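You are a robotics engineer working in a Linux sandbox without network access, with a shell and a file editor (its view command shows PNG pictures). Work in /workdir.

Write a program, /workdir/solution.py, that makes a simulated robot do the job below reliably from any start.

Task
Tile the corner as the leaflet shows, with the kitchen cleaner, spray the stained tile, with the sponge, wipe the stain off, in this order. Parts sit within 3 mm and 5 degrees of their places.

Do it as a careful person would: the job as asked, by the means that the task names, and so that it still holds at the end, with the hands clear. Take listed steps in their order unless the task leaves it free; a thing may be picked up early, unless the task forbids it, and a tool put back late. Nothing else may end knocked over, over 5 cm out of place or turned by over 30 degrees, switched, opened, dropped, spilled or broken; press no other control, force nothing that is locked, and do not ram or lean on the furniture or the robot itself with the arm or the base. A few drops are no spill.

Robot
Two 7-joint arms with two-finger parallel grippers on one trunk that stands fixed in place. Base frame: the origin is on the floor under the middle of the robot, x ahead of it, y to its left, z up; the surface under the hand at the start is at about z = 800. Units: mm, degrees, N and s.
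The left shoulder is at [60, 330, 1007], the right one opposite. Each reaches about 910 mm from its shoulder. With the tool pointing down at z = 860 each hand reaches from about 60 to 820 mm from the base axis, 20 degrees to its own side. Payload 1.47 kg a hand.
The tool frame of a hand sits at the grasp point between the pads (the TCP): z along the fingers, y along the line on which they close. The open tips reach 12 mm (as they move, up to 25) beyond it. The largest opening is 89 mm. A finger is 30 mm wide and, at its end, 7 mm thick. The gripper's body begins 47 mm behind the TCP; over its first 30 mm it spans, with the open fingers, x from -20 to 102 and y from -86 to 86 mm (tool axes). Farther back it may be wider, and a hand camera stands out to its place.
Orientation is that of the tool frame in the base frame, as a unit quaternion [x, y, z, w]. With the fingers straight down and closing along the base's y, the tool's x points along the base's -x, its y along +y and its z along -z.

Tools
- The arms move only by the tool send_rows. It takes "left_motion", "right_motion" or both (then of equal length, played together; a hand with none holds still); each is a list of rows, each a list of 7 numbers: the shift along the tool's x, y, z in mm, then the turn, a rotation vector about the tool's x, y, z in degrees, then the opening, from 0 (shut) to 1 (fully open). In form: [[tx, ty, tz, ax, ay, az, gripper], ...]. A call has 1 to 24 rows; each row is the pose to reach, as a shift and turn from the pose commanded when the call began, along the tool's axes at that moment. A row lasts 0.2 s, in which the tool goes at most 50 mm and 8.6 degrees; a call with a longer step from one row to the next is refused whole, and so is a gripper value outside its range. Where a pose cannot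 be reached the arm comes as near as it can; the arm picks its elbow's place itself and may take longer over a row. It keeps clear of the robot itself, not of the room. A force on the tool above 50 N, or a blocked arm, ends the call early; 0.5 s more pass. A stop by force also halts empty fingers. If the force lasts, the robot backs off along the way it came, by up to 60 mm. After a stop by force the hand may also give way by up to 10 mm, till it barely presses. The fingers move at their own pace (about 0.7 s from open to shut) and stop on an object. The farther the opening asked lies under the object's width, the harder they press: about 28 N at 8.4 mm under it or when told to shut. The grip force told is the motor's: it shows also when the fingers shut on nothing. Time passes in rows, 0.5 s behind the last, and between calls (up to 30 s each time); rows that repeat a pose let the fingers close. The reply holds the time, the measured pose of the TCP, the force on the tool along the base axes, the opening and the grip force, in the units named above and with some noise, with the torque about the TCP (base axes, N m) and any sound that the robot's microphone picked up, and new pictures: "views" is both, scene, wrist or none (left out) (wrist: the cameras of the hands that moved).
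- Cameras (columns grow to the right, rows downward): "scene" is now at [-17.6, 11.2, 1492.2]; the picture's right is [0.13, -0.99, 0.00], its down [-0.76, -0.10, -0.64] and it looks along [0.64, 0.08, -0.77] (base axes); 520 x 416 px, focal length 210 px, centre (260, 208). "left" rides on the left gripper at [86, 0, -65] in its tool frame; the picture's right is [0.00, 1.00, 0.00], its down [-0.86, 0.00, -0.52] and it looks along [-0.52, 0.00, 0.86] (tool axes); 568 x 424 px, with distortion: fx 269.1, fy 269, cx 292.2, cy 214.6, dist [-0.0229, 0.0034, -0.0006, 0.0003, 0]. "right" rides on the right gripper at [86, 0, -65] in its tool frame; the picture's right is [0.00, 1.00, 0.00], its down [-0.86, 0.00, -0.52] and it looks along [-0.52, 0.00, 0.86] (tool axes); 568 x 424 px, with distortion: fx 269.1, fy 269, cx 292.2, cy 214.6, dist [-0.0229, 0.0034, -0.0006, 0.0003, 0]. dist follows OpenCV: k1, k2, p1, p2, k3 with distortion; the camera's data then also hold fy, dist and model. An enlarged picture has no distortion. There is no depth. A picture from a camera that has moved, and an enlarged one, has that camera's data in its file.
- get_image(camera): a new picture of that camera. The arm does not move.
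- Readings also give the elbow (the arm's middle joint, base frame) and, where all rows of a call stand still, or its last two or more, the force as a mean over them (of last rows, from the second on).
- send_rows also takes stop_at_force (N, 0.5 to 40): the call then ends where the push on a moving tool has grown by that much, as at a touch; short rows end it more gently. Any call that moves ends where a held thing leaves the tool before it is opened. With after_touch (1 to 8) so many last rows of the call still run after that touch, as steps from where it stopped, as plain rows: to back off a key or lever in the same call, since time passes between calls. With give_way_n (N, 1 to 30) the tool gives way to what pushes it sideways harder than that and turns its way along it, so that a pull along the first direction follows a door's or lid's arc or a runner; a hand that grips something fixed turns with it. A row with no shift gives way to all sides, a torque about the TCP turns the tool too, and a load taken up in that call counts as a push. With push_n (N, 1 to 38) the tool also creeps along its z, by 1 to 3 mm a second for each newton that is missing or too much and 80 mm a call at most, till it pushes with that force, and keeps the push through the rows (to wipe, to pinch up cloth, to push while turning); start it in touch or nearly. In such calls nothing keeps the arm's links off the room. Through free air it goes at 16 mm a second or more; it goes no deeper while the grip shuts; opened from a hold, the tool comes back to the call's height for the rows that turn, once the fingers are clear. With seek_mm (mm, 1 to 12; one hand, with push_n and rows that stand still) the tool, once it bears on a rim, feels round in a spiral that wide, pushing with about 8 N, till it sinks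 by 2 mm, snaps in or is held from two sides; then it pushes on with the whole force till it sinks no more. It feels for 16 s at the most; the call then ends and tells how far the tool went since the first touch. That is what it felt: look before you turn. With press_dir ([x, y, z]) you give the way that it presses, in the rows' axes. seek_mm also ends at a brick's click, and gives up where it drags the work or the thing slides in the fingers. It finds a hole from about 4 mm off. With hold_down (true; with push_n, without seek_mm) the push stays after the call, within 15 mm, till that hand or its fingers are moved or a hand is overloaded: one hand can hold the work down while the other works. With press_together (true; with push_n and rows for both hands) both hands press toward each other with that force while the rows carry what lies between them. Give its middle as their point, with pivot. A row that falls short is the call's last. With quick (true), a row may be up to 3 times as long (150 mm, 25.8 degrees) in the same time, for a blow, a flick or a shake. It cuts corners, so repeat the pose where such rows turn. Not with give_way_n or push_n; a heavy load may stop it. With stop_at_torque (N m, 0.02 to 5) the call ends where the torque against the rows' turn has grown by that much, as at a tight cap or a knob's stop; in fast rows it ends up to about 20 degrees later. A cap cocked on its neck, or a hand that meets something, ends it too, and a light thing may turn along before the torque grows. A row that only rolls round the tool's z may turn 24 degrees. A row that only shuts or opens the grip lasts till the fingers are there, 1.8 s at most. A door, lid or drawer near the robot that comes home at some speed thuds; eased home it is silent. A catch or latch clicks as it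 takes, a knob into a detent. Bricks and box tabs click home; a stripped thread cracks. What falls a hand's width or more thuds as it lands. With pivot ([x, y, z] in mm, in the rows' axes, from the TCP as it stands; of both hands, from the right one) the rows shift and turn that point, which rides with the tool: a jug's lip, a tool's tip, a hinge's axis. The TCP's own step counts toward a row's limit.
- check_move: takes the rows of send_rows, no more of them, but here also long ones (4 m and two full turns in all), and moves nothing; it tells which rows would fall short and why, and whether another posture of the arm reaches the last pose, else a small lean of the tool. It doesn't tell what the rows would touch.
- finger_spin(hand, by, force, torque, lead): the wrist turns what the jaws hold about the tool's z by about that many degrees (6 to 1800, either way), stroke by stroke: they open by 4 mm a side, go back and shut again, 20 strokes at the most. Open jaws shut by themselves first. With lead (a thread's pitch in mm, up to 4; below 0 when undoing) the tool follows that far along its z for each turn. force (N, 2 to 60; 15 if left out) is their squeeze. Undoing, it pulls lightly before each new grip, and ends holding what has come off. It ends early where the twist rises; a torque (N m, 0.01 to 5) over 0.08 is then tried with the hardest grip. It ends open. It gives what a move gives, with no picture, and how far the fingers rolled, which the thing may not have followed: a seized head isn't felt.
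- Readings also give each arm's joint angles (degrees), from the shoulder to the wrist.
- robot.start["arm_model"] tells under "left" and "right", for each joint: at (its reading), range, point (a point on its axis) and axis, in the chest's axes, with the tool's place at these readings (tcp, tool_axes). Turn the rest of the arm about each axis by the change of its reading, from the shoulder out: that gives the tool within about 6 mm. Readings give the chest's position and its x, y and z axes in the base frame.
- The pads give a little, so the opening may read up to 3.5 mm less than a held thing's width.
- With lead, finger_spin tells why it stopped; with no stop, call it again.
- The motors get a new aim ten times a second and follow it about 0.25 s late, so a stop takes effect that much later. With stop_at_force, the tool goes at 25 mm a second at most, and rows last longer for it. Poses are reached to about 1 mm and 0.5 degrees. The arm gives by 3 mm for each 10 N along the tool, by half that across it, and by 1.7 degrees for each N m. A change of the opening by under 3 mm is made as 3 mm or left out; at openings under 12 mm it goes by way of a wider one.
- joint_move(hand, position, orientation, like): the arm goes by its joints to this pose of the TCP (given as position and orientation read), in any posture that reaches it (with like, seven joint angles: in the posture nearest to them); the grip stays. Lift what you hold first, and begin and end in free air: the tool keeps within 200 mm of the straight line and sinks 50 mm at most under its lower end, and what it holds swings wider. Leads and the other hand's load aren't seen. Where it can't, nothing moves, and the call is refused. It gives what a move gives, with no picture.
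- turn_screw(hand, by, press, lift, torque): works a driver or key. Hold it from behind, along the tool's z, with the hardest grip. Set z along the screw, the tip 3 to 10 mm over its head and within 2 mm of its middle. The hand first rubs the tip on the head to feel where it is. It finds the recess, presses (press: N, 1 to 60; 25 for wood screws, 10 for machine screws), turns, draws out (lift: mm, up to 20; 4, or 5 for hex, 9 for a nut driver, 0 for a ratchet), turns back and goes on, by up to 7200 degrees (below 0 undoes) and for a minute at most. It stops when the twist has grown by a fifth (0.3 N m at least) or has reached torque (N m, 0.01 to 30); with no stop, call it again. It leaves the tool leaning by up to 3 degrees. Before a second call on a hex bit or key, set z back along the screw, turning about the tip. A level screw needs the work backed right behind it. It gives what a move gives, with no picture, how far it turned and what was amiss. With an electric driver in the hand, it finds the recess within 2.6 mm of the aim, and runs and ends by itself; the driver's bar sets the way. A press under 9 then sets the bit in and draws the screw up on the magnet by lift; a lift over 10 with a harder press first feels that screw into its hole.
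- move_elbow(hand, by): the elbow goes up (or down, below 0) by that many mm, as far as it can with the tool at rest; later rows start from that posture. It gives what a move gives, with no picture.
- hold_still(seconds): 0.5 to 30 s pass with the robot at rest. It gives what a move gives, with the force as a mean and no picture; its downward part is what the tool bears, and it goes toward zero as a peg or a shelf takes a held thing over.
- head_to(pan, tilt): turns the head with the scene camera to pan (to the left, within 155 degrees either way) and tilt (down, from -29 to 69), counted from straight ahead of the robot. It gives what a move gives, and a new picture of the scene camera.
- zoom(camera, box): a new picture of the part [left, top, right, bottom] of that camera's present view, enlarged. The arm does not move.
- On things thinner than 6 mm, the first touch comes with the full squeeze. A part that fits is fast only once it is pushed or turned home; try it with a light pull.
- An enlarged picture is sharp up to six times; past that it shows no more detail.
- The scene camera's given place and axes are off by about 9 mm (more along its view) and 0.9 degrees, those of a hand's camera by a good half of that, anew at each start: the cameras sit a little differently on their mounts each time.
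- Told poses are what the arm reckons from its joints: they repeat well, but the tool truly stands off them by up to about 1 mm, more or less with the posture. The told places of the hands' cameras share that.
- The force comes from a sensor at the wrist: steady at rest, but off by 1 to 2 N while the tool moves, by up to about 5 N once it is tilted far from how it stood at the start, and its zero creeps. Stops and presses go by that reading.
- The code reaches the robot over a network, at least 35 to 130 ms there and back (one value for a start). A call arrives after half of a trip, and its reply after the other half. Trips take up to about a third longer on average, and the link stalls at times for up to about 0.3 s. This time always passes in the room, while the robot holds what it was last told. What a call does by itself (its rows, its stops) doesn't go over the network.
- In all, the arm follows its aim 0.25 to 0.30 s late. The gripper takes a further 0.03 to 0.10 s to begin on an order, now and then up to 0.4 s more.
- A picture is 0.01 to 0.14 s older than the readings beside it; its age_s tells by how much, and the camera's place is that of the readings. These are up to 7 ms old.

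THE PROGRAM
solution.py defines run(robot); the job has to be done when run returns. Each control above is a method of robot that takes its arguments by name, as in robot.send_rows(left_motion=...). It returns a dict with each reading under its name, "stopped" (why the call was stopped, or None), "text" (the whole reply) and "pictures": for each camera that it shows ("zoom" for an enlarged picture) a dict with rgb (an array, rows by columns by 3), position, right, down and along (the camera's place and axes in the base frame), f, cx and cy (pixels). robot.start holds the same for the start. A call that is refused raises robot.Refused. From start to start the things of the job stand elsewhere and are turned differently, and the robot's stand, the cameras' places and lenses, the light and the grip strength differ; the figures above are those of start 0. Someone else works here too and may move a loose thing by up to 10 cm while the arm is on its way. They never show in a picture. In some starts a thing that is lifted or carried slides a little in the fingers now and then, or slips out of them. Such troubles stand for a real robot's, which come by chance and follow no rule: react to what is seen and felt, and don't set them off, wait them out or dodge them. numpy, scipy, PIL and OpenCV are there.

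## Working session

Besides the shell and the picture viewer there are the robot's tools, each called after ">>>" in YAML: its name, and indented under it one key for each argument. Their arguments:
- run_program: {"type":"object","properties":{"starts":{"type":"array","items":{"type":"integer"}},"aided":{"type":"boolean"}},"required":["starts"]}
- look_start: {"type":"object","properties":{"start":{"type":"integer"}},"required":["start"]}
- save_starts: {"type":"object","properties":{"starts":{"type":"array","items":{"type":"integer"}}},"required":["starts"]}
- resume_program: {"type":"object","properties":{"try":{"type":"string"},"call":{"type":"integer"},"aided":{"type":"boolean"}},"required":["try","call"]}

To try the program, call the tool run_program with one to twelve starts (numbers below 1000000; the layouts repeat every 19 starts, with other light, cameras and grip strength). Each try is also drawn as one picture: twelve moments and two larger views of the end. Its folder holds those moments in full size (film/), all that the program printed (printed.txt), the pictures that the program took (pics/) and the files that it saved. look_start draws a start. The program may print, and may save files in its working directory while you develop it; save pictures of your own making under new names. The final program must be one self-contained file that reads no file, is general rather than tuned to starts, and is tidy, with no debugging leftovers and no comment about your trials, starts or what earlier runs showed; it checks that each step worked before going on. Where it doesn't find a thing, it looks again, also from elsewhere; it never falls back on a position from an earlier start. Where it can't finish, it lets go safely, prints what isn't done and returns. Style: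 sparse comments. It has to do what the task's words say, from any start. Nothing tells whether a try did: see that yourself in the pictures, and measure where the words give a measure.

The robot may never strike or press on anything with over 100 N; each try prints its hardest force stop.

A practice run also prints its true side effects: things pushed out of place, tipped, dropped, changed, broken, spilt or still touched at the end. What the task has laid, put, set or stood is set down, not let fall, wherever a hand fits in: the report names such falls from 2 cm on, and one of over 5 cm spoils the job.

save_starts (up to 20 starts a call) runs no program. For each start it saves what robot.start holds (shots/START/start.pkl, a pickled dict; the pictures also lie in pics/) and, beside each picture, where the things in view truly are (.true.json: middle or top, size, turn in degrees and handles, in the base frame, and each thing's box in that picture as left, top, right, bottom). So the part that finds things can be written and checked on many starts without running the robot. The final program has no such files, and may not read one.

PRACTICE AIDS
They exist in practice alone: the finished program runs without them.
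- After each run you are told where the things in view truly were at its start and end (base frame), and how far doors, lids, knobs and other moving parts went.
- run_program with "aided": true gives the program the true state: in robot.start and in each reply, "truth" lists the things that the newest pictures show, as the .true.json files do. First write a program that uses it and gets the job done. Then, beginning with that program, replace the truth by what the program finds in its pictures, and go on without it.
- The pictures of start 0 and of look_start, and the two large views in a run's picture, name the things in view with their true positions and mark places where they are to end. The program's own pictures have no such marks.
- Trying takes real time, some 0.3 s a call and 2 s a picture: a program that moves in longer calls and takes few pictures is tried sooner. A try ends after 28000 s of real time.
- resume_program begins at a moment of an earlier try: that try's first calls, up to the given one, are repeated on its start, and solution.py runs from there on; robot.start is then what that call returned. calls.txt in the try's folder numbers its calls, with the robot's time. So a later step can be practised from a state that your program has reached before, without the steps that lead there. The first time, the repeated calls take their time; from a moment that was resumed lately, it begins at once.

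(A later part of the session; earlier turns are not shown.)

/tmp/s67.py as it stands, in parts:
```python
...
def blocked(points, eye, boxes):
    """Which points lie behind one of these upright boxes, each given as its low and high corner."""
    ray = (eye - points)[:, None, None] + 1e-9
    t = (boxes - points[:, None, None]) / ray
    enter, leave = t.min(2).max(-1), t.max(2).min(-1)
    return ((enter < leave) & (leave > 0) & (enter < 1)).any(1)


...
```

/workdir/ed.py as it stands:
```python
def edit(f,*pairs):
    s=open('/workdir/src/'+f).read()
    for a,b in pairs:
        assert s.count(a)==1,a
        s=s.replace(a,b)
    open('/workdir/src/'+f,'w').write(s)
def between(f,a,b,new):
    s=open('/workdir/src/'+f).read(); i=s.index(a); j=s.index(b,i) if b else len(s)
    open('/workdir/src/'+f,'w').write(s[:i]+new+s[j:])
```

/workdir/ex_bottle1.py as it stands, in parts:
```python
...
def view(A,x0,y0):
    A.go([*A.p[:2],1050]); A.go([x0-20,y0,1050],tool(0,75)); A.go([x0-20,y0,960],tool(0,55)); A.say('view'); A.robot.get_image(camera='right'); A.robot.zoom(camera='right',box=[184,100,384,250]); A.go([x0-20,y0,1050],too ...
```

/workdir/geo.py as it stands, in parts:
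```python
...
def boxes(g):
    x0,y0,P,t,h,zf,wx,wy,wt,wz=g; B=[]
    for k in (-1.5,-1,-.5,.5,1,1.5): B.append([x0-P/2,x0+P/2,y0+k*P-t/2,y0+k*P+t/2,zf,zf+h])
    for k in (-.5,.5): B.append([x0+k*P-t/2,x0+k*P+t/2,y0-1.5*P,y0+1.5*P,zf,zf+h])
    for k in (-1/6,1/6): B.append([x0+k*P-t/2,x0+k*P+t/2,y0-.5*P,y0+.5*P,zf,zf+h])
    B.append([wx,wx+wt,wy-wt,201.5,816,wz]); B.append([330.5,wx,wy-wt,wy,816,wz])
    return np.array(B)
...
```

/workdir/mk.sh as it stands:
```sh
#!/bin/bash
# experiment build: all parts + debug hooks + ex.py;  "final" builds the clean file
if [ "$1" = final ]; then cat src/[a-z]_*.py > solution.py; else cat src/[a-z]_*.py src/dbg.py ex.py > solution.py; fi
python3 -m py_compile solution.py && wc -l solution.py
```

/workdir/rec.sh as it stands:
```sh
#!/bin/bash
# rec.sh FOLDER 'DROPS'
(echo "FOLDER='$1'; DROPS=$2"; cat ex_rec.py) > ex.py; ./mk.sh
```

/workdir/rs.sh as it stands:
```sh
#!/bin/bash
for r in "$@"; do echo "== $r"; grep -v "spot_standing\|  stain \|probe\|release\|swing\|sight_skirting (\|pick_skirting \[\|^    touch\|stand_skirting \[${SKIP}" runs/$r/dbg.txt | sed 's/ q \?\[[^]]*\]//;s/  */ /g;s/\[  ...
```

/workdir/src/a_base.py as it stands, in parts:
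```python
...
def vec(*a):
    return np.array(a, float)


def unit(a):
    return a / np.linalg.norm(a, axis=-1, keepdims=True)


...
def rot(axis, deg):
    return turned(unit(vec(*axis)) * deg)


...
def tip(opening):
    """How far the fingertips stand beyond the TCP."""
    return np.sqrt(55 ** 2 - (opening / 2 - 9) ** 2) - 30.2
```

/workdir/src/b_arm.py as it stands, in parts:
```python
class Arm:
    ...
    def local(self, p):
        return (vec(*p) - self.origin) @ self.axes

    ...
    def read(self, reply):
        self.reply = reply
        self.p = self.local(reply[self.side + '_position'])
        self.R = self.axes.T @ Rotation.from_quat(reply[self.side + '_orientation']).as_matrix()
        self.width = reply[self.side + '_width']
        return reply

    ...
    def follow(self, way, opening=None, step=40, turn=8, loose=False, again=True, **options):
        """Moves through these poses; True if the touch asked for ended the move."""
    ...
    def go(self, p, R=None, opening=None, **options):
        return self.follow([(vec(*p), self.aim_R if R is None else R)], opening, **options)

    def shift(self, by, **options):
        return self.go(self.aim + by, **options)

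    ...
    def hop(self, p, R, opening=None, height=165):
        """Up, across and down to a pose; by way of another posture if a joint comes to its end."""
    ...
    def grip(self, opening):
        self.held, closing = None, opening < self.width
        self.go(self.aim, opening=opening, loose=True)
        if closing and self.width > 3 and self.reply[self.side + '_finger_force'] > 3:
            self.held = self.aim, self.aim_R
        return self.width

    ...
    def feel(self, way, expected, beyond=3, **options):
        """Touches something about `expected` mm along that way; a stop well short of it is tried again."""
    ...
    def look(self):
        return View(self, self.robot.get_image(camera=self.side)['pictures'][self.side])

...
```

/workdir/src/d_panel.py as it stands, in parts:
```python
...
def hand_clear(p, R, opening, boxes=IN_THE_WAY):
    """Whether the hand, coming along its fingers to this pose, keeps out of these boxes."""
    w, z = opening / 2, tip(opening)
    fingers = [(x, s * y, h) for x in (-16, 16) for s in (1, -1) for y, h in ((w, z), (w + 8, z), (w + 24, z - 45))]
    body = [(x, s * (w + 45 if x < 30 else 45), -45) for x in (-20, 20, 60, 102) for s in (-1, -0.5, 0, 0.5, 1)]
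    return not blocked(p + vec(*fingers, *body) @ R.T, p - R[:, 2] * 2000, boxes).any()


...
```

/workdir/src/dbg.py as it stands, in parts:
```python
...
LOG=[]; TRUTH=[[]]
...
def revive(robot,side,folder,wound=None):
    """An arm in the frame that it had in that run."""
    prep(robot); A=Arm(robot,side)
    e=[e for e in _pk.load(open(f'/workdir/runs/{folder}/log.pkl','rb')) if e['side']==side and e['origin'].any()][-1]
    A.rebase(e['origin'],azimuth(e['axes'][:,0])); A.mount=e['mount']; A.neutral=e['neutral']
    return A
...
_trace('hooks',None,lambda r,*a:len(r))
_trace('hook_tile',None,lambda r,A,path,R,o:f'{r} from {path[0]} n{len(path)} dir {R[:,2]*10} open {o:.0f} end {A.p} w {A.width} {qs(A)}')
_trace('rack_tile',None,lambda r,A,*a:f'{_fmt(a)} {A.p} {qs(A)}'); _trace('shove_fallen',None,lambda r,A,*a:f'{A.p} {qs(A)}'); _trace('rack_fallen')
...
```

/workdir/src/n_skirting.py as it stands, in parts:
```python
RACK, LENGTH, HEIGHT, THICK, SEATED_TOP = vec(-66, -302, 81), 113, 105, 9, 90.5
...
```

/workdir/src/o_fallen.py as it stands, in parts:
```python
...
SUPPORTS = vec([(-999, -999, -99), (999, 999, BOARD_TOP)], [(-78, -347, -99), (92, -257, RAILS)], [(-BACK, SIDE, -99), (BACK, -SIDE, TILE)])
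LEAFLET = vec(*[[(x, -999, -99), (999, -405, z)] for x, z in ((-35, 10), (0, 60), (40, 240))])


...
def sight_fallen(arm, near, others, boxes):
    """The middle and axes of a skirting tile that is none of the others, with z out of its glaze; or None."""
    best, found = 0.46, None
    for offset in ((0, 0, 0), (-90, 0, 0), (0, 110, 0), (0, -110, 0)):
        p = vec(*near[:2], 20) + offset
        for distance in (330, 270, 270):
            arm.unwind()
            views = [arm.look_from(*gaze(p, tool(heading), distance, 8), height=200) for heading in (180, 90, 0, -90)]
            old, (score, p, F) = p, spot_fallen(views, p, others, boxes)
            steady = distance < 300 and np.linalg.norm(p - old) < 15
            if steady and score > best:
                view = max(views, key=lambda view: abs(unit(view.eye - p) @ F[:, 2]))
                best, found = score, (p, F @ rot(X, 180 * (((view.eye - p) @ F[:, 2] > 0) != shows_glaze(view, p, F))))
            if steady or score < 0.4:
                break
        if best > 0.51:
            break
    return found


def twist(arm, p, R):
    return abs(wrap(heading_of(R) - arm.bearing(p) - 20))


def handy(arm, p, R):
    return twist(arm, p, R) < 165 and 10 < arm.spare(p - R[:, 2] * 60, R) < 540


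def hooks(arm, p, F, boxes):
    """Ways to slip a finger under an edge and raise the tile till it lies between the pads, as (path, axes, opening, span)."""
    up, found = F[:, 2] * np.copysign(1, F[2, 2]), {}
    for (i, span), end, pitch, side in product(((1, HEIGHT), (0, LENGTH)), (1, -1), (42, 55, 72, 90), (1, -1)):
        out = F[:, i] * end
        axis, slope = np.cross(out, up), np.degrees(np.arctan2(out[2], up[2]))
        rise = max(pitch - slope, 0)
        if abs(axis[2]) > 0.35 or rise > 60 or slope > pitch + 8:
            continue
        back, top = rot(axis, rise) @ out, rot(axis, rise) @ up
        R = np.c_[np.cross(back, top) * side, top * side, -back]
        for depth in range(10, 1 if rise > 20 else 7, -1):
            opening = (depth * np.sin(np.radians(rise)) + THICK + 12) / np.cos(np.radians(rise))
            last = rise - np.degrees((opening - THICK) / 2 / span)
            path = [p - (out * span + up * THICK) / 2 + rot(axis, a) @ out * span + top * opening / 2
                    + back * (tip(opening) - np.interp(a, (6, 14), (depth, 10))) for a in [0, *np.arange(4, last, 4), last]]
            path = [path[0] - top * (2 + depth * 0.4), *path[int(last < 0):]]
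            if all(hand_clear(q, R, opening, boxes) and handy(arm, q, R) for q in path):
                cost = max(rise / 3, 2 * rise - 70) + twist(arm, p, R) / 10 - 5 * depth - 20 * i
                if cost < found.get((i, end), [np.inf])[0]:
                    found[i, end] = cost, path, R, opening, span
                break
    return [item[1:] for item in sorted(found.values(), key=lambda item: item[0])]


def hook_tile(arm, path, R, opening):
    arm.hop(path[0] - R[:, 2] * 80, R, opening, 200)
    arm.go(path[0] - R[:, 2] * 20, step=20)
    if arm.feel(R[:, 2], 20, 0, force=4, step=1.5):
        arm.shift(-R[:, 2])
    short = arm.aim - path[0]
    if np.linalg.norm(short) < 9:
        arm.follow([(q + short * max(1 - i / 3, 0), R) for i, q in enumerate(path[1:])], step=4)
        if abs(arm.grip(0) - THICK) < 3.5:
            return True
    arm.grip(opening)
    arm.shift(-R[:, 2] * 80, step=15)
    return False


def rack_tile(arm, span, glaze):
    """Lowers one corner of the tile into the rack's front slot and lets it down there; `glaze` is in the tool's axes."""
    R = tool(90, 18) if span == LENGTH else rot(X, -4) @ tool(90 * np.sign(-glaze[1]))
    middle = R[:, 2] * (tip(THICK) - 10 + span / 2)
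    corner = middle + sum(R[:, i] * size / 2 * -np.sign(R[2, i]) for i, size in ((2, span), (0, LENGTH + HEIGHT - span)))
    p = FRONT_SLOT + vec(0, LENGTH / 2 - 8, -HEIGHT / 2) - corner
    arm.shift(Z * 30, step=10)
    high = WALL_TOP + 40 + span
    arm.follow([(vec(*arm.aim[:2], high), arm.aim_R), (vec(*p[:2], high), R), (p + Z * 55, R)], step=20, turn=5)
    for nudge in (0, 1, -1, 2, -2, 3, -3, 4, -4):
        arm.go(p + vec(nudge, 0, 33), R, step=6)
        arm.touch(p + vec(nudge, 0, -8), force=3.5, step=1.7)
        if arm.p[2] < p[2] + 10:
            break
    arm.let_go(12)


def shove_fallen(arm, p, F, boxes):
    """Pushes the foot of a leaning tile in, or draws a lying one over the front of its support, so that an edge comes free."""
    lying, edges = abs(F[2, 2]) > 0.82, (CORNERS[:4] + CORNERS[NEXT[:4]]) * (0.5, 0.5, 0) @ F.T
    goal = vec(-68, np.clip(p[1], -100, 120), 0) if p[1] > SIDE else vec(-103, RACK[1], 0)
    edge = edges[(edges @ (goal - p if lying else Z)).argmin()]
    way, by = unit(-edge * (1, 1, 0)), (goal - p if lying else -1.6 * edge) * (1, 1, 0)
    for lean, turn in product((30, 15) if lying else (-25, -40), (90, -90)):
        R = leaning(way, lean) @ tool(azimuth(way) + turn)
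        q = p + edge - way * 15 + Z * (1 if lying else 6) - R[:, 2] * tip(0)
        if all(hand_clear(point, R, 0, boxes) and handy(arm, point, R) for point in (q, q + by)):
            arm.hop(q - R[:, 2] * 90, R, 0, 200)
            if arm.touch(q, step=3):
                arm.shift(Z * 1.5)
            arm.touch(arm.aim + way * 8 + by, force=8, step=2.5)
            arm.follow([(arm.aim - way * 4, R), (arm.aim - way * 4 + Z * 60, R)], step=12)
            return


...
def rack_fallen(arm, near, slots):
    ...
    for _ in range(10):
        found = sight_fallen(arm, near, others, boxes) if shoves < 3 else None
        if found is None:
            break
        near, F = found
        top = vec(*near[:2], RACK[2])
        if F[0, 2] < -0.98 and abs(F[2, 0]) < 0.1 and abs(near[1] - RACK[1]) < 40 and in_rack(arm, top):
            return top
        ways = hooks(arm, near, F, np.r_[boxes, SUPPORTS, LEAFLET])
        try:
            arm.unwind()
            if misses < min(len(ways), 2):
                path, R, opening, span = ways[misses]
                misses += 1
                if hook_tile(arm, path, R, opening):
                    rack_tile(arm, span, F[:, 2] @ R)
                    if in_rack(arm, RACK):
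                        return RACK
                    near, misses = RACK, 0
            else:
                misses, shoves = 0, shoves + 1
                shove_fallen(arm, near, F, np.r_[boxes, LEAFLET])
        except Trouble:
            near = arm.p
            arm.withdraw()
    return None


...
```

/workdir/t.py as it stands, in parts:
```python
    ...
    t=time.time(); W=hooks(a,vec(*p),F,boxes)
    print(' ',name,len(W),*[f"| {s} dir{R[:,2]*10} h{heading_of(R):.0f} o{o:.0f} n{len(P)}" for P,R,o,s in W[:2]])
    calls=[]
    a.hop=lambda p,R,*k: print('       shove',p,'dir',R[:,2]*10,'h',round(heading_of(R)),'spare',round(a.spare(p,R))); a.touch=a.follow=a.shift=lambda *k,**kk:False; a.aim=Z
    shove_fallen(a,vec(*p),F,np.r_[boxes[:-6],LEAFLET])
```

>>> resume_program:
  try: "107_start296"
  call: 891
  aided: true

```text
start 296: the program ran to its end; ended at 2164 s after 46 calls; force stops 0; side effects: none; picture: runs/108_start296/film.png
truly, at the start (base frame, mm): white floor tile middle [285.0, 285.0, 824.0], turned 0.0 degrees; white floor tile middle [258.0, 155.0, 824.0], turned -90.0 degrees; white floor tile middle [258.0, -139.0, 824.0], turned -90.0 degrees; white floor tile middle [258.0, -286.0, 824.0], turned -90.0 degrees; grey floor tile middle [432.0, 265.0, 824.0], turned 0.0 degrees; grey floor tile middle [432.0, 335.0, 824.0], turned 0.0 degrees; grey floor tile middle [258.0, 8.0, 824.0], turned -90.0 degrees; skirting tile middle [479.0, -286.0, 863.0], turned -90.0 degrees; stained tile middle [335.0, -286.0, 863.0], turned -90.0 degrees; skirting tile middle [383.0, -286.0, 863.0], turned -90.0 degrees; skirting tile middle [431.0, -286.0, 863.0], turned -90.0 degrees; kitchen cleaner middle [821.0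, -425.0, 935.0], turned -46.0 degrees; sponge middle [630.0, -310.0, 816.0]; corner panel middle [406.0, 10.0, 873.0], turned -90.0 degrees; tiling board middle [355.0, -10.0, 816.0], turned -90.0 degrees; blue nozzle middle [728.0, 23.0, 1068.0], turned to 0.0 degrees (shut 0.0, open 90.0)
truly, at the end (base frame, mm): white floor tile middle [400.0, 161.0, 840.0], turned 180.0 degrees; white floor tile middle [400.0, 103.0, 840.0], turned 180.0 degrees; white floor tile middle [400.0, -129.0, 840.0], turned 0.0 degrees; white floor tile middle [400.0, -71.0, 840.0], turned 0.0 degrees; grey floor tile middle [439.0, 16.0, 840.0], turned -90.0 degrees; grey floor tile middle [400.0, 16.0, 840.0], turned -90.0 degrees; grey floor tile middle [361.0, 16.0, 840.0], turned -90.0 degrees; skirting tile middle [479.0, -286.0, 863.0], turned -90.0 degrees; stained tile middle [465.0, 16.0, 873.0], turned -90.0 degrees; skirting tile middle [465.0, 132.0, 873.0], turned -90.0 degrees; skirting tile middle [341.0, -271.0, 837.0], turned -90.0 degrees; kitchen cleaner middle [821.0, -425.0, 935.0], turned -46.0 degrees; sponge middle [630.0, -310.0, 816.0]; tiling leaflet middle [419.0, -625.0, 933.0], turned -110.0 degrees; tiling board middle [355.0, -10.0, 816.0], turned -90.0 degrees; corner panel middle [406.0, 10.0, 873.0], turned -90.0 degrees
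truly, parts that move: blue nozzle turns from 0 (shut) to 90 (open) degrees: 0 at the start, 0 to 0 on the way, 0 at the end; kitchen cleaner trigger turns from 0 (shut) to 20 (open) degrees: -0 at the start, -0 to -0 on the way, -0 at the end
42 False 36.4 36.36192372041446
[-0.6 -0.5 -0.5] [0.  1.1 0. ] [ -59.6 -296.8    1.9] 90 [833.0, 842.0]
[-0.3 -0.3 -0.4] [-0.2  1.3 -0.1] [ -59.6 -296.8    1.9] 90 [833.0, 842.0]
[-0.4 -0.5 -0.3] [-0.1  1.1 -0.2] [ -59.6 -296.8    1.9] 90 [833.0, 842.0]
[-0.4 -0.5 -0.5] [-0.2  0.7 -1.4] [ -59.6 -296.8    2.9] 90 [833.0, 843.0]
[-0.3 -0.9 -0.6] [ 0.2  1.1 -1.3] [ -59.6 -295.8    4.9] 90 [832.0, 848.0]
[-0.7 -0.8 -0.4] [-0.2  0.8 -1.2] [ -59.6 -294.8    7.9] 90 [831.0, 855.0]
[-0.2 -0.6 -0.9] [-0.2  0.8 -1.1] [ -59.6 -292.8   11.9] 90 [828.0, 865.0]
32 False 30.4 30.386570637787973
[-0.3 -1.4  0.1] [ 0.1 -1.3  1.4] [ -59.6 -292.8    1.9] 90 [833.0, 842.0]
[ 0.1 -3.5 -1.9] [ 0.3 -5.  -3.7] [ -59.6 -292.8    1.9] 90 [833.0, 842.0]
[-0.1 -3.4 -2.2] [ 0.1 -4.8 -3.9] [ -59.6 -292.8    1.9] 90 [833.0, 842.0]
[-0.2 -3.5 -2.5] [ 0.3 -5.  -4.4] [ -59.6 -292.8    1.9] 90 [833.0, 842.0]
[-0.1 -3.7 -1.9] [ 0.2 -4.8 -3.8] [ -58.6 -292.8    2.9] 90 [833.0, 844.0]
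[ 0.  -0.  -1.2] [ 0.2  1.3 -1.3] [ -59.6 -287.8    5.9] 90 [830.0, 853.0]
[-0.6 -0.  -0.7] [-0.2  0.5 -1.3] [ -59.6 -285.8    9.9] 90 [826.0, 864.0]
```

```bash
cd /workdir && cat > ex.py <<'E'
def T(A):
    A.look(); t=min((t for t in TRUTH[0] if t['name']=='skirting tile'),key=lambda t:np.linalg.norm(A.local(t['centre'])-(-60,-297,2)))
    return A.local(t['centre']),t['tilt'],t['foot_top_z']
def run(robot):
    A=revive(robot,'right','091_start296'); p=vec(-59.6,-296.8,1.9)
    for rise,depth in ((55,9),(42,6)):
        out,up,span=-Y,Z,113; axis=np.cross(out,up)
        back, top = rot(axis, rise) @ out, rot(axis, rise) @ up; R=np.c_[np.cross(back, top), top, -back]
        if R[0,0]>0: R=R@rot(Z,180)
        o=lambda a:(depth * np.sin(np.radians(rise-a)) + THICK) / np.cos(np.radians(rise-a))
        path = [p - (out * span + up * THICK) / 2 + rot(axis, a) @ out * span + top * o(a) / 2 + back * (tip(o(a)) - depth) for a in (0,10,20,30,rise)]
        A.hop(path[0]+back*60,R,o(0)+12,200); A.go(path[0]+back*15,step=20); _print(rise,A.feel(-back,15,0,force=4,step=1.5),A.width,o(0))
        A.grip(0); A.held=None
        for q in path:
            A.go(q,step=6); _print(A.p-q,A.force,A.width,*T(A))
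        A.follow([(q,R) for q in path[::-1]],step=6); A.grip(o(0)+12); A.shift(back*60); p=T(A)[0]; p[2]=1.9
    _pk.dump(LOG,open('log.pkl','wb'))
E
./mk.sh
```

```text
1892 solution.py
```

>>> resume_program:
  try: "107_start296"
  call: 891
  aided: true

```text
start 296: the program crashed; ended at 2154 s after 21 calls; force stops 1, the hardest at 55 N; side effects: tile skirt is still touched; picture: runs/109_start296/film.png
truly, at the start (base frame, mm): white floor tile middle [285.0, 285.0, 824.0], turned 0.0 degrees; white floor tile middle [258.0, 155.0, 824.0], turned -90.0 degrees; white floor tile middle [258.0, -139.0, 824.0], turned -90.0 degrees; white floor tile middle [258.0, -286.0, 824.0], turned -90.0 degrees; grey floor tile middle [432.0, 265.0, 824.0], turned 0.0 degrees; grey floor tile middle [432.0, 335.0, 824.0], turned 0.0 degrees; grey floor tile middle [258.0, 8.0, 824.0], turned -90.0 degrees; skirting tile middle [479.0, -286.0, 863.0], turned -90.0 degrees; stained tile middle [335.0, -286.0, 863.0], turned -90.0 degrees; skirting tile middle [383.0, -286.0, 863.0], turned -90.0 degrees; skirting tile middle [431.0, -286.0, 863.0], turned -90.0 degrees; kitchen cleaner middle [821.0, -425.0, 935.0], turned -46.0 degrees; sponge middle [630.0, -310.0, 816.0]; corner panel middle [406.0, 10.0, 873.0], turned -90.0 degrees; tiling board middle [355.0, -10.0, 816.0], turned -90.0 degrees; blue nozzle middle [728.0, 23.0, 1068.0], turned to 0.0 degrees (shut 0.0, open 90.0)
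truly, at the end (base frame, mm): white floor tile middle [401.0, 161.0, 840.0], turned 180.0 degrees; white floor tile middle [401.0, 103.0, 840.0], turned 180.0 degrees; white floor tile middle [400.0, -129.0, 840.0], turned 0.0 degrees; white floor tile middle [400.0, -71.0, 840.0], turned 0.0 degrees; grey floor tile middle [439.0, 16.0, 840.0], turned -90.0 degrees; grey floor tile middle [400.0, 16.0, 840.0], turned -90.0 degrees; grey floor tile middle [361.0, 16.0, 840.0], turned -90.0 degrees; skirting tile middle [479.0, -286.0, 863.0], turned -90.0 degrees; stained tile middle [465.0, 16.0, 873.0], turned -90.0 degrees; skirting tile middle [465.0, 132.0, 873.0], turned -90.0 degrees; skirting tile middle [342.0, -271.0, 837.0], turned -90.0 degrees; kitchen cleaner middle [821.0, -425.0, 935.0], turned -46.0 degrees; sponge middle [630.0, -310.0, 816.0]; tiling leaflet middle [419.0, -625.0, 933.0], turned -110.0 degrees; tiling board middle [355.0, -10.0, 816.0], turned -90.0 degrees; corner panel middle [406.0, 10.0, 873.0], turned -90.0 degrees
truly, parts that move: blue nozzle turns from 0 (shut) to 90 (open) degrees: 0 at the start, 0 to 0 on the way, 0 at the end
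55 False 40.2 28.54435322126891
[-0.2 -0.9  1.9] [-0.7 -0.3  5.1] 25.2 [ -59.6 -296.8    2.9] 90 [833.0, 844.0]
[0.  0.1 1.4] [0.4 2.4 2.6] 18.9 [ -59.6 -294.8   10.9] 90 [829.0, 863.0]
[0.1 1.2 0.1] [-0.2  3.7  0.6] 14.7 [ -59.6 -290.8   17.9] 90 [826.0, 880.0]
[-0.4  1.3 -0.9] [ 0.5  4.6 -1.1] 11.9 [ -59.6 -287.8   24.9] 90 [824.0, 896.0]
[-0.  -0.4 -0.1] [ 0.2  1.6 -2.8] 8.8 [ -59.6 -269.8   45.9] 89 [832.0, 931.0]
Traceback (most recent call last):
  File "solution.py", line 1891, in run
    A.follow([(q,R) for q in path[::-1]],step=6); A.grip(o(0)+12); A.shift(back*60); p=T(A)[0]; p[2]=1.9
    ~~~~~~~~^^^^^^^^^^^^^^^^^^^^^^^^^^^^^^^^^^^^
  File "solution.py", line 1824, in _fo
    r=_follow(self,way,*a,**k)
  File "solution.py", line 162, in follow
    return self.follow(way[-1:] if i else way, None, step, turn, **options)
           ~~~~~~~~~~~^^^^^^^^^^^^^^^^^^^^^^^^^^^^^^^^^^^^^^^^^^^^^^^^^^^^^
  File "solution.py", line 1824, in _fo
    r=_follow(self,way,*a,**k)
  File "solution.py", line 170, in follow
    return self.follow([row[:2] for row in rows[i + len(part) - 1:]], None, step, turn, again=False, **options)
           ~~~~~~~~~~~^^^^^^^^^^^^^^^^^^^^^^^^^^^^^^^^^^^^^^^^^^^^^^^^^^^^^^^^^^^^^^^^^^^^^^^^^^^^^^^^^^^^^^^^^
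  File "solution.py", line 1824, in _fo
    r=_follow(self,way,*a,**k)
  File "solution.py", line 166, in follow
    raise Trouble(f'the {self.side} arm was {stopped}')
<run_path>.Trouble: the right arm was stopped in row 2 (right hand): the force on the tool passed its limit at 55 N (the readings are from after the stop); the commanded pose is now the measured one
```

```bash
cd /workdir && python3 - <<'E'
from ed import *
between('o_fallen.py','def hooks','def rack_tile','''def hook_path(hinge, out, up, span, rise, depth):
    """The TCP's way to pinch a tile's edge so deep, askew by `rise`, and to raise it about the far edge till it is in line."""
    def gap(angle, depth):
        return (depth * np.sin(np.radians(rise - angle)) + THICK) / np.cos(np.radians(rise - angle))

    def point(angle, gap, depth):
        return hinge + rot(axis, angle) @ out * span + rot(axis, rise) @ (up * gap / 2 + out * (tip(gap) - depth))

    axis, opening = np.cross(out, up), gap(0, depth) + 10
    loose, start = [point(0, opening - 10, depth)], 0
    if depth < 6:
        # One finger first raises the edge till there is room to reach deeper.
        loose += [point(0, opening, depth), point(6, opening, depth), point(14, opening, 10)]
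        depth, start = 10, 18
    return loose, [point(angle, gap(angle, depth), depth) for angle in np.linspace(start, rise, 6)], opening


def hooks(arm, p, F, boxes):
    """The best way to take a fallen tile by each edge that a finger gets under, as (path, tool axes, span)."""
    up, found = F[:, 2] * np.copysign(1, F[2, 2]), {}
    for (i, span), end, pitch, side in product(((1, HEIGHT), (0, LENGTH)), (1, -1), (42, 55, 72, 90), (1, -1)):
        out = F[:, i] * end
        axis, slope = np.cross(out, up), np.degrees(np.arctan2(out[2], up[2]))
        rise = max(pitch - slope, 0)
        if abs(axis[2]) > 0.35 or rise > 60 or slope > pitch + 8:
            continue
        R = rot(axis, rise) @ np.c_[axis * side, up * side, -out]
        for depth in range(11, 1 if rise > 20 else 7, -1):
            loose, shut, opening = path = hook_path(p - (out * span + up * THICK) / 2, out, up, span, rise, depth)
            if all(hand_clear(q, R, opening if j < len(loose) else THICK, boxes) and handy(arm, q, R) for j, q in enumerate(loose + shut)):
                cost = rise / 2 + twist(arm, p, R) / 10 - 5 * depth - 20 * i
                if cost < found.get((i, end), [np.inf])[0]:
                    found[i, end] = cost, path, R, span
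                break
    return [item[1:] for item in sorted(found.values(), key=lambda item: item[0])]


def hook_tile(arm, path, R):
    loose, shut, opening = path
    arm.hop(loose[0] - R[:, 2] * 70, R, opening, 200)
    arm.go(loose[0] - R[:, 2] * 20, step=20)
    if arm.feel(R[:, 2], 20, 0, force=4, step=1.5):
        arm.shift(-R[:, 2])
    short = arm.aim - loose[0]
    if np.linalg.norm(short) < 7:
        arm.follow([(q + short, R) for q in loose], step=4)
        if arm.grip(0) > THICK - 3 and not arm.follow([(q + short, R) for q in shut], step=5, stop_at_force=12):
            if abs(arm.width - THICK) < 3.5:
                return True
    arm.grip(opening)
    arm.shift(-R[:, 2] * 70, step=15)
    return False


''')
edit('o_fallen.py',("""                path, R, opening, span = ways[misses]""","""                path, R, span = ways[misses]"""),
("hook_tile(arm, path, R, opening):\n                    rack","hook_tile(arm, path, R):\n                    rack"),
("""    for lean, turn in product((30, 15) if lying else (-25, -40), (90, -90)):""","""    for lean, turn in product((0, 15, 30) if lying else (-25, -40), (0, 90, -90)):"""),
("way * 15 + Z","way * 22 + Z"),("arm.aim + way * 8 + by","arm.aim + way * 12 + by"),
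("np.r_[boxes, LEAFLET])","np.r_[boxes + vec(-1, 1)[:, None] * 5, LEAFLET])"))
s=open('src/dbg.py').read()
s=s.replace("lambda r,A,path,R,o:f'{r} from {path[0]} n{len(path)} dir {R[:,2]*10} open {o:.0f}","lambda r,A,path,R:f'{r} from {path[0][0]} n{len(path[0])} dir {R[:,2]*10} open {path[2]:.0f}")
open('src/dbg.py','w').write(s)
s=open('t.py').read()
s=s.replace("""o{o:.0f} n{len(P)}" for P,R,o,s""","""o{P[2]:.0f} n{len(P[0])}" for P,R,s""").replace("np.r_[boxes[:-6],LEAFLET]","np.r_[boxes[:-6]+vec(-1,1)[:,None]*5,LEAFLET]")
open('t.py','w').write(s)
E
python3 t.py | head -23; ./rec.sh 091_start296 '[(0.5,0.95),(0.5,0.95),(0.5,0.95),(0.5,0.95)]'
```

```text
(400, 16, 835)
  A front 2 | 113 dir[ 1.  6. -8.] h6 o39 n1 | 113 dir[ 1. -6. -8.] h174 o39 n1
       shove [-192. -301.  105.] dir [  0.  -0. -10.] h 0 spare 453
  A2 2 | 113 dir[ 1.  7. -7.] h13 o31 n1 | 113 dir[ 1. -7. -7.] h167 o31 n1
       shove [-103. -380.  115.] dir [  0.   0. -10.] h 90 spare 398
  ped 2 | 113 dir[ 0.  6. -8.] h-0 o29 n4 | 113 dir[-0. -6. -8.] h180 o29 n4
       shove [-207. -294.  105.] dir [  0.  -0. -10.] h 0 spare 457
  B lean 1 | 105 dir[ -0.   0. -10.] h90 o22 n4
       shove [ -90. -302.  103.] dir [ 4. -0. -9.] h 0 spare 500
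  B lean+ 1 | 105 dir[ -0.   0. -10.] h90 o22 n4
       shove [ -90. -302.  105.] dir [ 4. -0. -9.] h 0 spare 498
  C rails 1 | 113 dir[ 0.  6. -8.] h180 o40 n1
       shove [  -3. -302.  104.] dir [ 5. -0. -9.] h 180 spare 463
  C2 1 | 113 dir[ 0.  7. -7.] h180 o31 n1
       shove [ -25. -302.  114.] dir [  3.  -0. -10.] h 180 spare 406
  floor 1 | 105 dir[ 7. -0. -7.] h90 o32 n1
       shove [ 25.  10. 130.] dir [ -0.   0. -10.] h 180 spare 169
  tilt 1 | 105 dir[ -3.   0. -10.] h90 o32 n1
       shove [-140.   11.   92.] dir [  0.  -0. -10.] h 0 spare 277
  wall 0
       shove [-52.   0. 120.] dir [ 4. -0. -9.] h 0 spare 296
  rear 0
       shove [ 200. -302.   88.] dir [ -0.   0. -10.] h 180 spare 155
1922 solution.py
```

```bash
cd /workdir && python3 - <<'E'
from ed import *
edit('o_fallen.py',
("""in product((0, 15, 30) if lying else (-25, -40), (0, 90, -90)):""","""in ((5, 0), (5, 90), (5, -90), (22, 90), (22, -90)) if lying else ((-25, 90), (-25, -90), (-15, 180)):"""))
E
python3 t.py | head -23 | grep -A1 "C \|C2\|wall\|lean "; ./rec.sh 091_start296 '[(0.5,0.95),(0.5,0.95),(0.5,0.95),(0.5,0.95)]'
```

```text
  B lean 1 | 105 dir[ -0.   0. -10.] h90 o22 n4
       shove [ -90. -302.  103.] dir [ 4. -0. -9.] h 270 spare 500
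--
  C rails 1 | 113 dir[ 0.  6. -8.] h180 o40 n1
  C2 1 | 113 dir[ 0.  7. -7.] h180 o31 n1
       shove [  -5. -302.  118.] dir [  1.  -0. -10.] h 180 spare 346
--
  wall 0
       shove [-52.   0. 120.] dir [ 4. -0. -9.] h 90 spare 296
1922 solution.py
```

```bash
cd /workdir && sed -i 's/(22, 90), (22, -90)/(25, 90), (25, -90)/' src/o_fallen.py && python3 t.py | head -23 | grep -A1 "C r"; ./rec.sh 091_start296 '[(0.5,0.95),(0.5,0.95),(0.5,0.95),(0.5,0.95)]'
```

```text
  C rails 1 | 113 dir[ 0.  6. -8.] h180 o40 n1
       shove [   6. -302.  108.] dir [ 4. -0. -9.] h 270 spare 431
1922 solution.py
```

>>> resume_program:
  try: "091_start296"
  call: 290
  aided: true

```text
start 296: the program ran to its end; ended at 2033 s after 603 calls; force stops 0; side effects: sponge tipped; picture: runs/110_start296/film.png
truly, at the start (base frame, mm): white floor tile middle [285.0, 285.0, 824.0], turned 0.0 degrees; white floor tile middle [258.0, 155.0, 824.0], turned -90.0 degrees; white floor tile middle [258.0, -139.0, 824.0], turned -90.0 degrees; white floor tile middle [258.0, -286.0, 824.0], turned -90.0 degrees; grey floor tile middle [432.0, 265.0, 824.0], turned 0.0 degrees; grey floor tile middle [432.0, 335.0, 824.0], turned 0.0 degrees; grey floor tile middle [258.0, 8.0, 824.0], turned -90.0 degrees; skirting tile middle [479.0, -286.0, 863.0], turned -90.0 degrees; stained tile middle [335.0, -286.0, 863.0], turned -90.0 degrees; skirting tile middle [383.0, -286.0, 863.0], turned -90.0 degrees; skirting tile middle [431.0, -286.0, 863.0], turned -90.0 degrees; kitchen cleaner middle [821.0, -425.0, 935.0], turned -46.0 degrees; sponge middle [630.0, -310.0, 816.0]; corner panel middle [406.0, 10.0, 873.0], turned -90.0 degrees; tiling board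 middle [355.0, -10.0, 816.0], turned -90.0 degrees; blue nozzle middle [728.0, 23.0, 1068.0], turned to 0.0 degrees (shut 0.0, open 90.0)
truly, at the end (base frame, mm): white floor tile middle [400.0, 161.0, 840.0], turned 180.0 degrees; white floor tile middle [400.0, 103.0, 840.0], turned 180.0 degrees; white floor tile middle [400.0, -129.0, 840.0], turned 0.0 degrees; white floor tile middle [400.0, -71.0, 840.0], turned 0.0 degrees; grey floor tile middle [439.0, 16.0, 840.0], turned -90.0 degrees; grey floor tile middle [400.0, 16.0, 840.0], turned -90.0 degrees; grey floor tile middle [361.0, 16.0, 840.0], turned -90.0 degrees; skirting tile middle [530.0, -286.0, 823.0], turned -90.0 degrees; stained tile middle [465.0, 16.0, 873.0], turned -90.0 degrees; skirting tile middle [465.0, 132.0, 873.0], turned -90.0 degrees; skirting tile middle [465.0, -100.0, 873.0], turned 90.0 degrees; kitchen cleaner middle [821.0, -425.0, 935.0], turned -46.0 degrees; sponge middle [578.0, -331.0, 828.0]; kitchen cleaner trigger middle [796.0, -399.0, 1025.0], turned to -0.0 degrees (shut 0.0, open 20.0); nail brush middle [650.0, -440.0, 817.0], turned -20.0 degrees; tiling leaflet middle [419.0, -625.0, 933.0], turned -110.0 degrees
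truly, parts that move: blue nozzle turns from 0 (shut) to 90 (open) degrees: 0 at the start, 0 to 0 on the way, 0 at the end; blue trigger turns from 0 (shut) to 30 (open) degrees: -0 at the start, -0 to -0 on the way, -0 at the end; kitchen cleaner trigger turns from 0 (shut) to 20 (open) degrees: -0 at the start, -0 to -0 on the way, -0 at the end; soap dispenser pump slides from 0 (shut) to 13 (open) mm: -0 at the start, -0 to -0 on the way, -0 at the end
FAILED RuntimeError('not recovered')
```

```bash
cd /workdir && SKIP='\|spot_fallen' W=200 ./rs.sh 110_start296 | grep -v "^ *File\|^ *[~^]*$" | head -60
```

```text
== 110_start296
 DROP 0.78 [-55.2 -277.8 237.9] 90 [69.2 0. 5. ]
 in_rack False
 sight_fallen [-118.2 -301.3 -2.8] slope 171 face 6 long -90/-1 TRUE [-118.6 -301.8 -4.1] y-90.0 t100 #10
 hooks 2
 feel False -0.2 hook_tile True from [-120.5 -248.3 13.7] n1 dir [1.3 -5.7 -8.1] open 39 end [-134.1 -289. 97.3] w 8.8 t651.0
 rack_tile (113 [-0. 0.6 0.8]) [-65.3 -405.9 80.4] t672.6
 in_rack False
 sight_fallen [-66. -307.4 26.6] slope 90 face -179 long -89/0 TRUE [-65.6 -307.8 27.9] y90.0 t0 #19
 in_rack False
 hooks 1
 feel False 0.2 hook_tile True from [-65.9 -307.2 92.7] n1 dir [0. -0. -10.] open 19 end [-65.8 -306.3 92.7] w 8.8 t758.8
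 rack_tile (105 [-0. -1. -0.]) [-66.6 -297.9 145.8] t780.8
 in_rack False
 sight_fallen [-65.8 -309.8 26.8] slope 90 face -0 long -90/-0 TRUE [-65.6 -309.8 27.9] y90.0 t0 #29
 hooks 1
 feel False 0.0 hook_tile True from [-65.5 -310.1 92.9] n1 dir [0. 0. -10.] open 19 end [-66.4 -309.1 93.2] w 9.1 t857.7
 rack_tile (105 [0. 1. 0.]) [-65.5 -297.5 146.7] t879.6
 in_rack True
 rack_fallen [-66. -302. 81.]
 seat_skirting True
 DROP 0.60 [-11.6 -300.7 237.2] 90 [69.2 116. 5. ]
 in_rack False
 sight_fallen [-69.1 -301.7 4.2] slope 179 face -53 long -90/1 TRUE [-68.6 -301.8 1.9] y-90.0 t90 #41
 hooks 1
 feel False -0.2 hook_tile True from [-69.1 -361.3 17.8] n1 dir [0.1 7.4 -6.7] open 32 end [-69.8 -337.3 86.8] w 8.8 t1039.7
 rack_tile (113 [0. -0.8 0.7]) [-64.5 -405.7 79.6] t1065.6
 in_rack True
 rack_fallen [-66. -302. 81.]
 seat_skirting True
 DROP 0.57 [37.6 -302.6 233.9] 90 [69.2 -116. 5. ]
 in_rack False
 sight_fallen [-20.6 -301. 4.5] slope 179 face -150 long -90/0 TRUE [-20.6 -301.9 1.9] y-90.0 t90 #53
 hooks 0
 shove_fallen [-46.3 -302.3 87.4] t1218.0
 sight_fallen [-100.1 -300.8 0.2] slope 168 face 1 long 90/0 TRUE [-99.6 -300.8 -2.1] y-90.0 t101 #61
 hooks 3
 feel False -0.7 hook_tile True from [-102.9 -361.2 13. ] n1 dir [1.4 7.4 -6.6] open 31 end [-117.6 -335.7 83.3] w 8.8 t1299.2
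 rack_tile (113 [0. 0.7 0.7]) [-66. -405.7 81.3] t1326.4
 in_rack False
 sight_fallen [-65.8 -309.5 25.9] slope 90 face 0 long 90/0 TRUE [-65.6 -309.8 27.9] y-90.0 t180 #70
 hooks 1
 feel False -0.5 hook_tile True from [-65.8 -309.7 92. ] n1 dir [-0. 0. -10.] open 19 end [-66.3 -308.9 92.7] w 8.8 t1403.4
 rack_tile (105 [-0. 1. -0.]) [-66. -297.9 146.4] t1425.4
 in_rack True
 rack_fallen [-66. -302. 81.]
 seat_skirting True
 DROP 0.66 [66.7 -290.2 236.9] 84 [0. -185. 5.]
 in_rack False
 sight_fallen [128.3 -302.3 -11.8] slope 22 face 2 long 90/-1 TRUE [129.4 -302.1 -12.1] y-90.0 t112 #82
 hooks 1
 feel False -0.3 hook_tile False from [78.6 -301.6 27.9] n4 dir [3.1 -0.1 -9.5] open 26 end [76.2 -301. 110.8] w 25.9 t1570.7
 sight_fallen [128.4 -302.1 -11.8] slope 22 face -0 long 90/0 TRUE [129.4 -302.1 -12.1] y-90.0 t112 #90
 hooks 1
 shove_fallen [158.7 -302.5 73. ] t1660.3
 sight_fallen [126.2 -302.2 -11. ] slope 22 face 1 long 90/-0 TRUE [126.4 -302.1 -12.1] y-90.0 t112 #98
 hooks 1
 feel False -0.5 hook_tile False from [78.4 -302.3 27.5] n4 dir [3.1 -0. -9.5] open 29 end [76.6 -302.4 112.3] w 28.7 t1735.4
 sight_fallen [128.6 -302.2 -11.8] slope 22 face 2 long -90/1 TRUE [129.4 -302.1 -12.1] y-90.0 t112 #106
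 hooks 1
```

```bash
cd /workdir && python3 - <<'E'
from ed import *
edit('o_fallen.py',
("""LEAFLET = vec(*[[(x, -999, -99), (999, -405, z)] for x, z in ((-35, 10), (0, 60), (40, 240))])
""","""CLUTTER = vec(*[[(x, -999, -99), (999, y, z)] for x, y, z in ((-35, -405, 10), (0, -405, 60), (40, -405, 240), (160, 999, 150))])
"""),
("SUPPORTS, LEAFLET]","SUPPORTS, CLUTTER]"),("* 5, LEAFLET]","* 5, CLUTTER]"),
("key=lambda view: abs(unit(view.eye - p) @ F[:, 2]))","key=lambda view: abs(unit(view.eye - p) @ F[:, 2]) - blocked(p[None], view.eye, boxes)[0])"))
E
sed -i 's/LEAFLET/CLUTTER/g' t.py; ./rec.sh 091_start301 '[(1.3,2.3),(1.5,2.3),(1.2,2.3),(1.4,2.3)]'
```

```text
1922 solution.py
```

```bash
cd /workdir; ls; wc -l src/*.py; cat ex.py | head -80
```

```text
__pycache__
c10.npy
cal.pkl
dv.py
ed.py
ex.py
ex_all.py
ex_bottle0.py
ex_bottle1.py
ex_drop.py
ex_fall.py
ex_floor.py
ex_floor2.py
ex_gather.py
ex_one.py
ex_rec.py
ex_sk.py
ex_skirt.py
ex_slow.py
ex_sv.py
fallen_eye.py
final_084.py
fk.py
geo.py
geo2.py
ikfit.py
kin.py
lay.py
lib0.py
lib1.py
lib2.py
mk.sh
mont.py
off.py
one.sh
pics
rec.sh
rs.sh
runs
s3.sh
sd.sh
shots
sm.sh
sm2.sh
solution.py
src
src_bak_060
src_bak_074
src_bak_076
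src_bak_083
src_bak_089
src_old
start0
t.py
t_col.py
t_fallen.py
t_fl.py
t_hd.py
t_leaf.py
t_ms.py
t_re.py
t_sp.py
t_stray.py
v
   72 src/a_base.py
  239 src/b_arm.py
   88 src/c_eye.py
  117 src/d_panel.py
  111 src/dbg.py
   97 src/e_faces.py
  129 src/f_things.py
  311 src/m_floor.py
  110 src/n_skirting.py
  268 src/o_fallen.py
  221 src/p_cleaner.py
   96 src/q_sponge.py
   30 src/z_run.py
 1889 total
FOLDER='091_start301'; DROPS=[(1.3,2.3),(1.5,2.3),(1.2,2.3),(1.4,2.3)]
_rng=np.random.default_rng()
def carry_and_drop(arm,slot,upright,hold,t):
    n=slot.out; high = WALL_TOP + 18 - (upright @ hold)[2]
    arm.shift(Z * 30, step=12)
    a=(vec(*arm.aim[:2], high)+X*_rng.choice([-1,1])*_rng.uniform(4,9), arm.aim_R); b=(vec(*(slot.foot + n * 68 - upright @ hold)[:2], high), upright)
    c=(slot.foot + n * 38 + Z * (TILE - RIB + 14) - upright @ hold, upright)
    k=[len(arm.rows(w,25,6)) for w in ([a],[a,b],[a,b,c])]
    rows=arm.rows([a,b,c],25,6); i=int(np.interp(t,[0,1,2,3],[0,*k]))
    rows=rows[:i+3]; 
    if len(rows)>24: arm.follow([r[:2] for r in rows[:8]],step=50,turn=8.5); rows=rows[8:]; i-=8
    motion=[[*(arm.aim_R.T @ (p - arm.aim)).tolist(), *turn_of(arm.aim_R.T @ R).tolist(), 0.0 if j<i else 0.2] for j,(p,R,_) in enumerate(rows)]
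    arm.read(arm.robot.send_rows(right_motion=motion,views='none')); arm.resync(); arm.held=None; arm.opening=18; arm.wound=rows[-1][2]
    print('   DROP',f'{t:.2f}',arm.p,f'{heading_of(arm.R):.0f}',slot.foot)
_stand=stand_skirting; _done=set()
def stand_skirting(arm,slot,upright,hold,hemmed):
    key=tuple(slot.foot)
    if key not in _done:
        t=DROPS[len(_done)]; _done.add(key)
        if t is not None:
            carry_and_drop(arm,slot,upright,hold,_rng.uniform(*t)); raise Slipped('test')
    return _stand(arm,slot,upright,hold,hemmed)
_rf=rack_fallen
def rack_fallen(*a):
    r=_rf(*a)
    if r is None: raise RuntimeError('not recovered')
    return r
def run(robot):
  A=revive(robot,'right',FOLDER)
  try: tile_walls(A); _print('TILED')
  except Exception as e:
    import traceback; print(traceback.format_exc()); _print('FAILED',repr(e))
  finally: _pk.dump(LOG,open('log.pkl','wb'))
```

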